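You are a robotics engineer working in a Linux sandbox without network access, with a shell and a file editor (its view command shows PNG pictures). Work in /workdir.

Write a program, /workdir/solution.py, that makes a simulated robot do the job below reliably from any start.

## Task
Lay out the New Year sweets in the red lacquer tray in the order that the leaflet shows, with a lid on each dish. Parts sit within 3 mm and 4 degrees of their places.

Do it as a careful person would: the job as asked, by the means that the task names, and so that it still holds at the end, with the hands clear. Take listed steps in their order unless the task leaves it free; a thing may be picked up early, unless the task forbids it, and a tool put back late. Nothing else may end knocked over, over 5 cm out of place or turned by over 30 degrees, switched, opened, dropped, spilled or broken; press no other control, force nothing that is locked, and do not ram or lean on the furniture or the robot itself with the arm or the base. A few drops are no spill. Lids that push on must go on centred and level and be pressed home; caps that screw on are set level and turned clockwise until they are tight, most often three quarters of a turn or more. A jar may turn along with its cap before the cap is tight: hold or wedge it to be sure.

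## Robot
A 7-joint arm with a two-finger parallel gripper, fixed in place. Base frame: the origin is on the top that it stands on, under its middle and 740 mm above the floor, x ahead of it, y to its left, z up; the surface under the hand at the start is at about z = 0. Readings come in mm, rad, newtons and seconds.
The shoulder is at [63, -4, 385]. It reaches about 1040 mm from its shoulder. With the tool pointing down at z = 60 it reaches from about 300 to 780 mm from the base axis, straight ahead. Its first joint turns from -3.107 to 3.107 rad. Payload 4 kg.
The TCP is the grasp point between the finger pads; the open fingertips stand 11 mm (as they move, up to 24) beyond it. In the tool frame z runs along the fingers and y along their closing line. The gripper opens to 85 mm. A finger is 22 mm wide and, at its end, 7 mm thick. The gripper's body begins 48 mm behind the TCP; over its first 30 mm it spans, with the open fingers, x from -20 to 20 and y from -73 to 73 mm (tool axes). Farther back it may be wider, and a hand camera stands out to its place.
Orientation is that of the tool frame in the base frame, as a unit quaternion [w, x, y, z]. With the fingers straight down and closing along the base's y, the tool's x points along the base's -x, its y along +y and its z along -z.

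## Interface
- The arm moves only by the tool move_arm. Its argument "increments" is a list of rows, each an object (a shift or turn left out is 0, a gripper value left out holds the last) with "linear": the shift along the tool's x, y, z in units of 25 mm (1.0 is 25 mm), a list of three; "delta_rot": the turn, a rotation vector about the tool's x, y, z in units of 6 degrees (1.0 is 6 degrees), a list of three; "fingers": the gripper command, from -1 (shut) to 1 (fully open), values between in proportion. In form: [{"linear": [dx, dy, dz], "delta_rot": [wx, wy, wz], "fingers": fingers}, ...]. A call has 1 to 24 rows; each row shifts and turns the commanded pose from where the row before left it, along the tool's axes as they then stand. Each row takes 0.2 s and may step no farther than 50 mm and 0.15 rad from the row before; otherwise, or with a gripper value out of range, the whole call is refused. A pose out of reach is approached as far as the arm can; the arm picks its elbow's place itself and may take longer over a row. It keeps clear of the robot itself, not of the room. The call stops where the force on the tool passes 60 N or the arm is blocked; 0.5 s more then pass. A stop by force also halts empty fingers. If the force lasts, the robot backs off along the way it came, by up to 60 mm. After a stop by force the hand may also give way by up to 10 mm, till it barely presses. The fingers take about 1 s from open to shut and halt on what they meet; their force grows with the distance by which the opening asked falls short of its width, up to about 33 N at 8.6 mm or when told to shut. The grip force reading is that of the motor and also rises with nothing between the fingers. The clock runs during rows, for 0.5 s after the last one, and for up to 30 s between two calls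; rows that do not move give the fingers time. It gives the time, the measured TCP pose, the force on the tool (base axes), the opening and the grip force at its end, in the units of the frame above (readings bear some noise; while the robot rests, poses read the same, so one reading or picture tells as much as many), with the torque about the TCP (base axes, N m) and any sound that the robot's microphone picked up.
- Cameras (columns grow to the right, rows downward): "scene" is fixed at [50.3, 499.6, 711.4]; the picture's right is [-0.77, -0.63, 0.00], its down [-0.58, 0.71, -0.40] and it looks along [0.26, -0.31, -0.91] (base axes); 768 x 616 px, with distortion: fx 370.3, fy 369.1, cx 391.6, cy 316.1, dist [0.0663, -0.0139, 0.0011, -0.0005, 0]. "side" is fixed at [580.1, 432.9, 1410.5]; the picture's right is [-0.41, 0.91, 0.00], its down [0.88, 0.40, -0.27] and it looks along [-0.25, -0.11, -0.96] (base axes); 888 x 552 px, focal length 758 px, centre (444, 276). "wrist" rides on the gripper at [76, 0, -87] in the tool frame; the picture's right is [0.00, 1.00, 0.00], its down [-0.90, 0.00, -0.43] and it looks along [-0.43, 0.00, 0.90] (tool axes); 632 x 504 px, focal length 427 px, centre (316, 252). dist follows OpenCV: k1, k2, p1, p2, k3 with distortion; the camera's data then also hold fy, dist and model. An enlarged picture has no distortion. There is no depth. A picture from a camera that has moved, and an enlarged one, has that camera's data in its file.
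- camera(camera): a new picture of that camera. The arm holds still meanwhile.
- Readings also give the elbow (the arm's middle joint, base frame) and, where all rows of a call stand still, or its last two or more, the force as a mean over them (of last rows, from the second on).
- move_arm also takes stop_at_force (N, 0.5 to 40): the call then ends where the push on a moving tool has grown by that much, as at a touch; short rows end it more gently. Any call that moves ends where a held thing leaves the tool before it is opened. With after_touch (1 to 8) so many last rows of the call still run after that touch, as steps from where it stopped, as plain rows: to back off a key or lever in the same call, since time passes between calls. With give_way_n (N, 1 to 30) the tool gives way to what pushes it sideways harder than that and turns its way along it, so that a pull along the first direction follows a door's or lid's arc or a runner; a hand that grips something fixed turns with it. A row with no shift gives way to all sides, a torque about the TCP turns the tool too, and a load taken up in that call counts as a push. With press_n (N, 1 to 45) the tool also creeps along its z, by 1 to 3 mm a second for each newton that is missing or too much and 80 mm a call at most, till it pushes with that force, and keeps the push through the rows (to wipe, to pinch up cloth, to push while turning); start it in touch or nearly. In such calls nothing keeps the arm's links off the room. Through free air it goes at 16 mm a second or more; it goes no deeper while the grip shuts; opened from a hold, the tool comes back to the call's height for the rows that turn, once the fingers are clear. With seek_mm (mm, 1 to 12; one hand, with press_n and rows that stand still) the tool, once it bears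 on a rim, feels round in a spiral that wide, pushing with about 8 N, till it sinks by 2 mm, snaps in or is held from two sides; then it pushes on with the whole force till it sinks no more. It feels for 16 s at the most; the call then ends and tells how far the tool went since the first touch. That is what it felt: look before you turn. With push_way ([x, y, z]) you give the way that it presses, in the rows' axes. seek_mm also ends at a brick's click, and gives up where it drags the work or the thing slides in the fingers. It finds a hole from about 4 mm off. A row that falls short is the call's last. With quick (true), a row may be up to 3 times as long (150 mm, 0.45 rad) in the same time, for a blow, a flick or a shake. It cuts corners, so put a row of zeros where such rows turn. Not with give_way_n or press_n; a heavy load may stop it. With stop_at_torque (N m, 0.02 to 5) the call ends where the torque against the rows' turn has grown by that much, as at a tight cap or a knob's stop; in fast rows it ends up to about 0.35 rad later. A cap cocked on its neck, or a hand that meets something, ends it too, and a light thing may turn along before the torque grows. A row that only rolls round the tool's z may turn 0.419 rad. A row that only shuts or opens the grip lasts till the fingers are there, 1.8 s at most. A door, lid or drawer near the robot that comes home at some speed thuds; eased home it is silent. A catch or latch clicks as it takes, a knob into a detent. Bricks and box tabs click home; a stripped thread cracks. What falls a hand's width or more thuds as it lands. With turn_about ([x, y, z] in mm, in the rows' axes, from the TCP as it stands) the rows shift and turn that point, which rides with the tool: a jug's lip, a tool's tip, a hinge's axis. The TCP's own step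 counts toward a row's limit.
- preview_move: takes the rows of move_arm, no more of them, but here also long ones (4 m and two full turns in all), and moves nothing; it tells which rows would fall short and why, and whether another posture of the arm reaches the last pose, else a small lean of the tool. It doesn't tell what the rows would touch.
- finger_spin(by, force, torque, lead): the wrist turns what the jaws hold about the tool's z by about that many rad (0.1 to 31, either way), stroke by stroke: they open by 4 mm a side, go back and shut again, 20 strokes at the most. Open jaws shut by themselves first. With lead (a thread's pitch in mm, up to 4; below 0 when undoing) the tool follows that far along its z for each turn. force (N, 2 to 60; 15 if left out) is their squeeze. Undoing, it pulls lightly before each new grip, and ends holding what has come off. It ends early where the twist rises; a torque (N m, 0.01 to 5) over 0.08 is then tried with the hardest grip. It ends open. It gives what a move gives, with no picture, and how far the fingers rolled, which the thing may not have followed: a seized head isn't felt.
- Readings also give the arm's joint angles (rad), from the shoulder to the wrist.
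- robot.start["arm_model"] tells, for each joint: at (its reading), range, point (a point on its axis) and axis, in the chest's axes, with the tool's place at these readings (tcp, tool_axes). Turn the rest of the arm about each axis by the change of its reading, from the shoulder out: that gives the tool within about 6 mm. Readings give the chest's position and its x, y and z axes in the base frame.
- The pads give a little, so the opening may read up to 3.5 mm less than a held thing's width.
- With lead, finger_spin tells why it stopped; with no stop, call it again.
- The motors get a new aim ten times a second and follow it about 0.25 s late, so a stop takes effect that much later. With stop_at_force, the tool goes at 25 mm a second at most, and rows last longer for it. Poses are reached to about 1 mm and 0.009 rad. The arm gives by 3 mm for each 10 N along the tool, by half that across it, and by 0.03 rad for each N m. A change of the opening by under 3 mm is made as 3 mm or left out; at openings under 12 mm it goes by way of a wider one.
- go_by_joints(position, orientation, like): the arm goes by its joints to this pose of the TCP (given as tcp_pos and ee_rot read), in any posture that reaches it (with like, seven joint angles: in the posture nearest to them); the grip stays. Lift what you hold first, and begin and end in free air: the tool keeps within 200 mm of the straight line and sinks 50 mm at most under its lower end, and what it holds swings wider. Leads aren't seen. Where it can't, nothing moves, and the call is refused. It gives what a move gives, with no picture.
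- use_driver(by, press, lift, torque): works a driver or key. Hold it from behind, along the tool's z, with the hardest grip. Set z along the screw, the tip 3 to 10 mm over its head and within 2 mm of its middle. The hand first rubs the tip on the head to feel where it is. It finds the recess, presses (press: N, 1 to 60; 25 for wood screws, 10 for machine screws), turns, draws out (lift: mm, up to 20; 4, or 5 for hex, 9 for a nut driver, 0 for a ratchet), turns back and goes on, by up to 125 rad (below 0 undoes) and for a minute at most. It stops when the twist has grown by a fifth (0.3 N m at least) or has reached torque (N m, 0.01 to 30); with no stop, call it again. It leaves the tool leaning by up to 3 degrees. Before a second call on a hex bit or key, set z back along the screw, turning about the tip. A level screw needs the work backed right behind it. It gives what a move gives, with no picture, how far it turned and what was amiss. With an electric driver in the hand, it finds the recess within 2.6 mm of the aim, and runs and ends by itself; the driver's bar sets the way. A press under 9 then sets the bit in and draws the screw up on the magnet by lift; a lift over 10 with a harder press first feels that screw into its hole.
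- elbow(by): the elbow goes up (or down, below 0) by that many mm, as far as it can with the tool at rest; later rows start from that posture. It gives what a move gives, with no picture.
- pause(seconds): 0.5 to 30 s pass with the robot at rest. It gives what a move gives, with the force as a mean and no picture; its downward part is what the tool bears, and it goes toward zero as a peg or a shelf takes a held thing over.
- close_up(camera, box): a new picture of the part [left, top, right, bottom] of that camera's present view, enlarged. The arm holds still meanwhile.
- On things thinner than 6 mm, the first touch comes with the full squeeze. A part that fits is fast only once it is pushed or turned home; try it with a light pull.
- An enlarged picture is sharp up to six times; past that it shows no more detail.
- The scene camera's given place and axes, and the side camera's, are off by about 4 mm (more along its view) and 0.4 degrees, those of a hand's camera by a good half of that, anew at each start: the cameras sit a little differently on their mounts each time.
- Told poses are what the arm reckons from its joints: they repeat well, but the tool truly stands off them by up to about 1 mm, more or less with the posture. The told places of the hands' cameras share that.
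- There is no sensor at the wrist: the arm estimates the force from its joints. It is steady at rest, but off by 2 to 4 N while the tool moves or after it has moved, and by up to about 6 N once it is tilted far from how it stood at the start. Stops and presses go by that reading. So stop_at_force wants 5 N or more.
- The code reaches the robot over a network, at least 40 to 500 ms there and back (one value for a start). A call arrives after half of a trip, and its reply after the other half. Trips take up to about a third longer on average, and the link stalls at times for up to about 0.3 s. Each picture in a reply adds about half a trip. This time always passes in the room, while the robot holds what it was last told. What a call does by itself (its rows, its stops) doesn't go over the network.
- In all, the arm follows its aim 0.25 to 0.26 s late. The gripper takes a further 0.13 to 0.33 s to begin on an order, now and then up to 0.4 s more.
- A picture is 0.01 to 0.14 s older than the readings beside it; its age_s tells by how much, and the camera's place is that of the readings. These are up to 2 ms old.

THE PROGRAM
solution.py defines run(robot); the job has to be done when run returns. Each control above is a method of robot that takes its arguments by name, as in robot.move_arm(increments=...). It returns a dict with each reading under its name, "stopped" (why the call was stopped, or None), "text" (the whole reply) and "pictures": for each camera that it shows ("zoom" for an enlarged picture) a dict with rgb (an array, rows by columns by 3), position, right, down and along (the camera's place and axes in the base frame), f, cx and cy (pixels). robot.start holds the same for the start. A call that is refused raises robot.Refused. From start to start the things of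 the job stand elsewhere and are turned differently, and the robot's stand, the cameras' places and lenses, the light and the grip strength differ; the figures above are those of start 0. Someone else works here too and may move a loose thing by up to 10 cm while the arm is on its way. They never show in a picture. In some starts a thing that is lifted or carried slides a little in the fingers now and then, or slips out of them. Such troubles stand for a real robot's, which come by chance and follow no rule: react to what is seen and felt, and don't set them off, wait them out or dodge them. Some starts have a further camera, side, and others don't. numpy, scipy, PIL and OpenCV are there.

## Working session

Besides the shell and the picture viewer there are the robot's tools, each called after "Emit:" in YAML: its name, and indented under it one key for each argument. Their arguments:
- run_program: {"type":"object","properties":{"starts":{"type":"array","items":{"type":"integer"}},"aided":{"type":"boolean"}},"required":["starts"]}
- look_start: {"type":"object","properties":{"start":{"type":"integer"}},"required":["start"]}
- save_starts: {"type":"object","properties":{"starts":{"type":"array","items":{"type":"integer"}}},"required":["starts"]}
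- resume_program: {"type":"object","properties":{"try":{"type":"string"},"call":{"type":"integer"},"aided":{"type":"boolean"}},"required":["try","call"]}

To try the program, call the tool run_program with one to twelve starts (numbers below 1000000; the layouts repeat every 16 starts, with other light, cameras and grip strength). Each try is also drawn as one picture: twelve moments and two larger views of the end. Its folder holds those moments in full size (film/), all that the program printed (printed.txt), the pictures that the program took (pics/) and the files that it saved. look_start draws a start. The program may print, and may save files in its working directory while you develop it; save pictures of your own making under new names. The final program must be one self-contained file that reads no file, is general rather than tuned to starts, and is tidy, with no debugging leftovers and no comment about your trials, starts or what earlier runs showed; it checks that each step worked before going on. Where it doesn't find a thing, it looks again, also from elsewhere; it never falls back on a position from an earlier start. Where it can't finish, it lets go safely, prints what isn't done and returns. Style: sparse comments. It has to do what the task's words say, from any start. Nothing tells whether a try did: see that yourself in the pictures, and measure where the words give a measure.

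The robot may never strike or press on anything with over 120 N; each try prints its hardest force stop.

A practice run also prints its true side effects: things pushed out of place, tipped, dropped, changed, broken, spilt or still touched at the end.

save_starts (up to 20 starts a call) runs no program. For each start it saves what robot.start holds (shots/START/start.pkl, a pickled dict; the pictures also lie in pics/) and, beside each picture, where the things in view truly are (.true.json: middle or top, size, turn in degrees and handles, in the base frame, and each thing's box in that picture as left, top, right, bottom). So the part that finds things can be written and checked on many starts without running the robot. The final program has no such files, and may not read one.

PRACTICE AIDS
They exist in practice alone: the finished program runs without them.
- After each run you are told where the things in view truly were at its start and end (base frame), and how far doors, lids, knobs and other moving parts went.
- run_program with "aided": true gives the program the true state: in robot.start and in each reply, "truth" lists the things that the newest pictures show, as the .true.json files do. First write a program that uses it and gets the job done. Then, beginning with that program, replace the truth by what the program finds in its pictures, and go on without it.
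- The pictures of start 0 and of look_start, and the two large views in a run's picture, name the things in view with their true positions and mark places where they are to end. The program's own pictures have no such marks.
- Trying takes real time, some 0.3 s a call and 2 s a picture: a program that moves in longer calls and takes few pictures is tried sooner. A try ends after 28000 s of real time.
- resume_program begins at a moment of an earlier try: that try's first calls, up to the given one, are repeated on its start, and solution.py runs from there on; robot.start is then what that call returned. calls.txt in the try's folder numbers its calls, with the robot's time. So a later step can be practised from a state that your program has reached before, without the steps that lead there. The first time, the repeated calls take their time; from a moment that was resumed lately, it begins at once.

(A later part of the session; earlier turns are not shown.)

View /workdir/runs/036_start326/pics/000_scene.png

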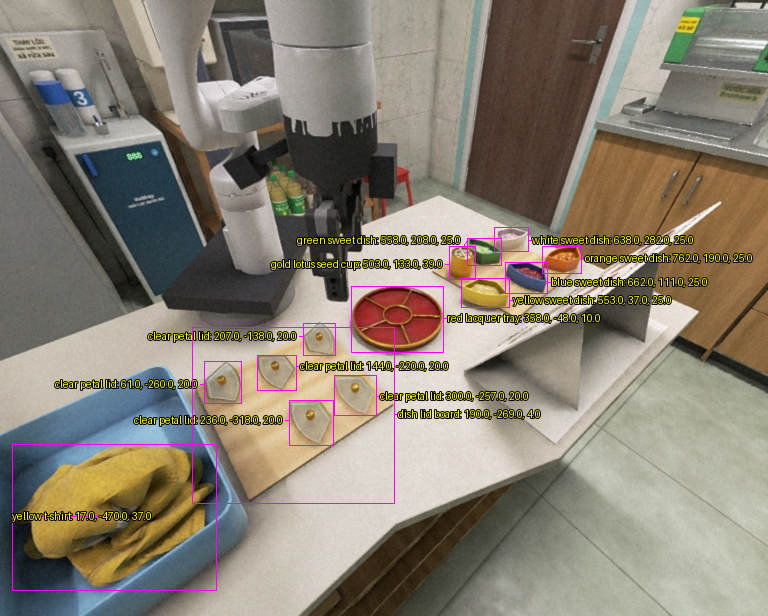

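View /workdir/runs/035_start333/film.png

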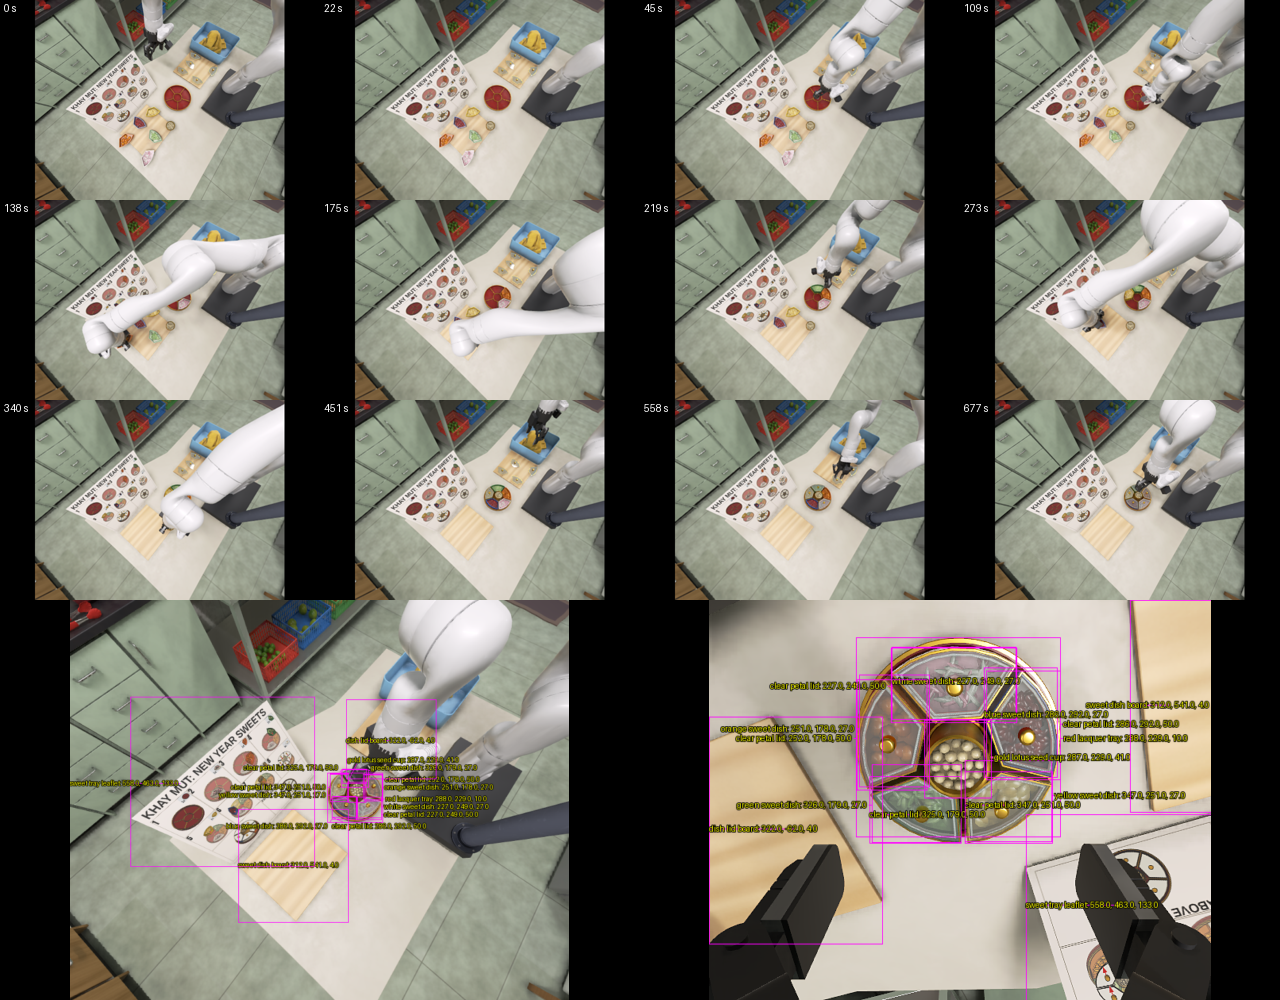

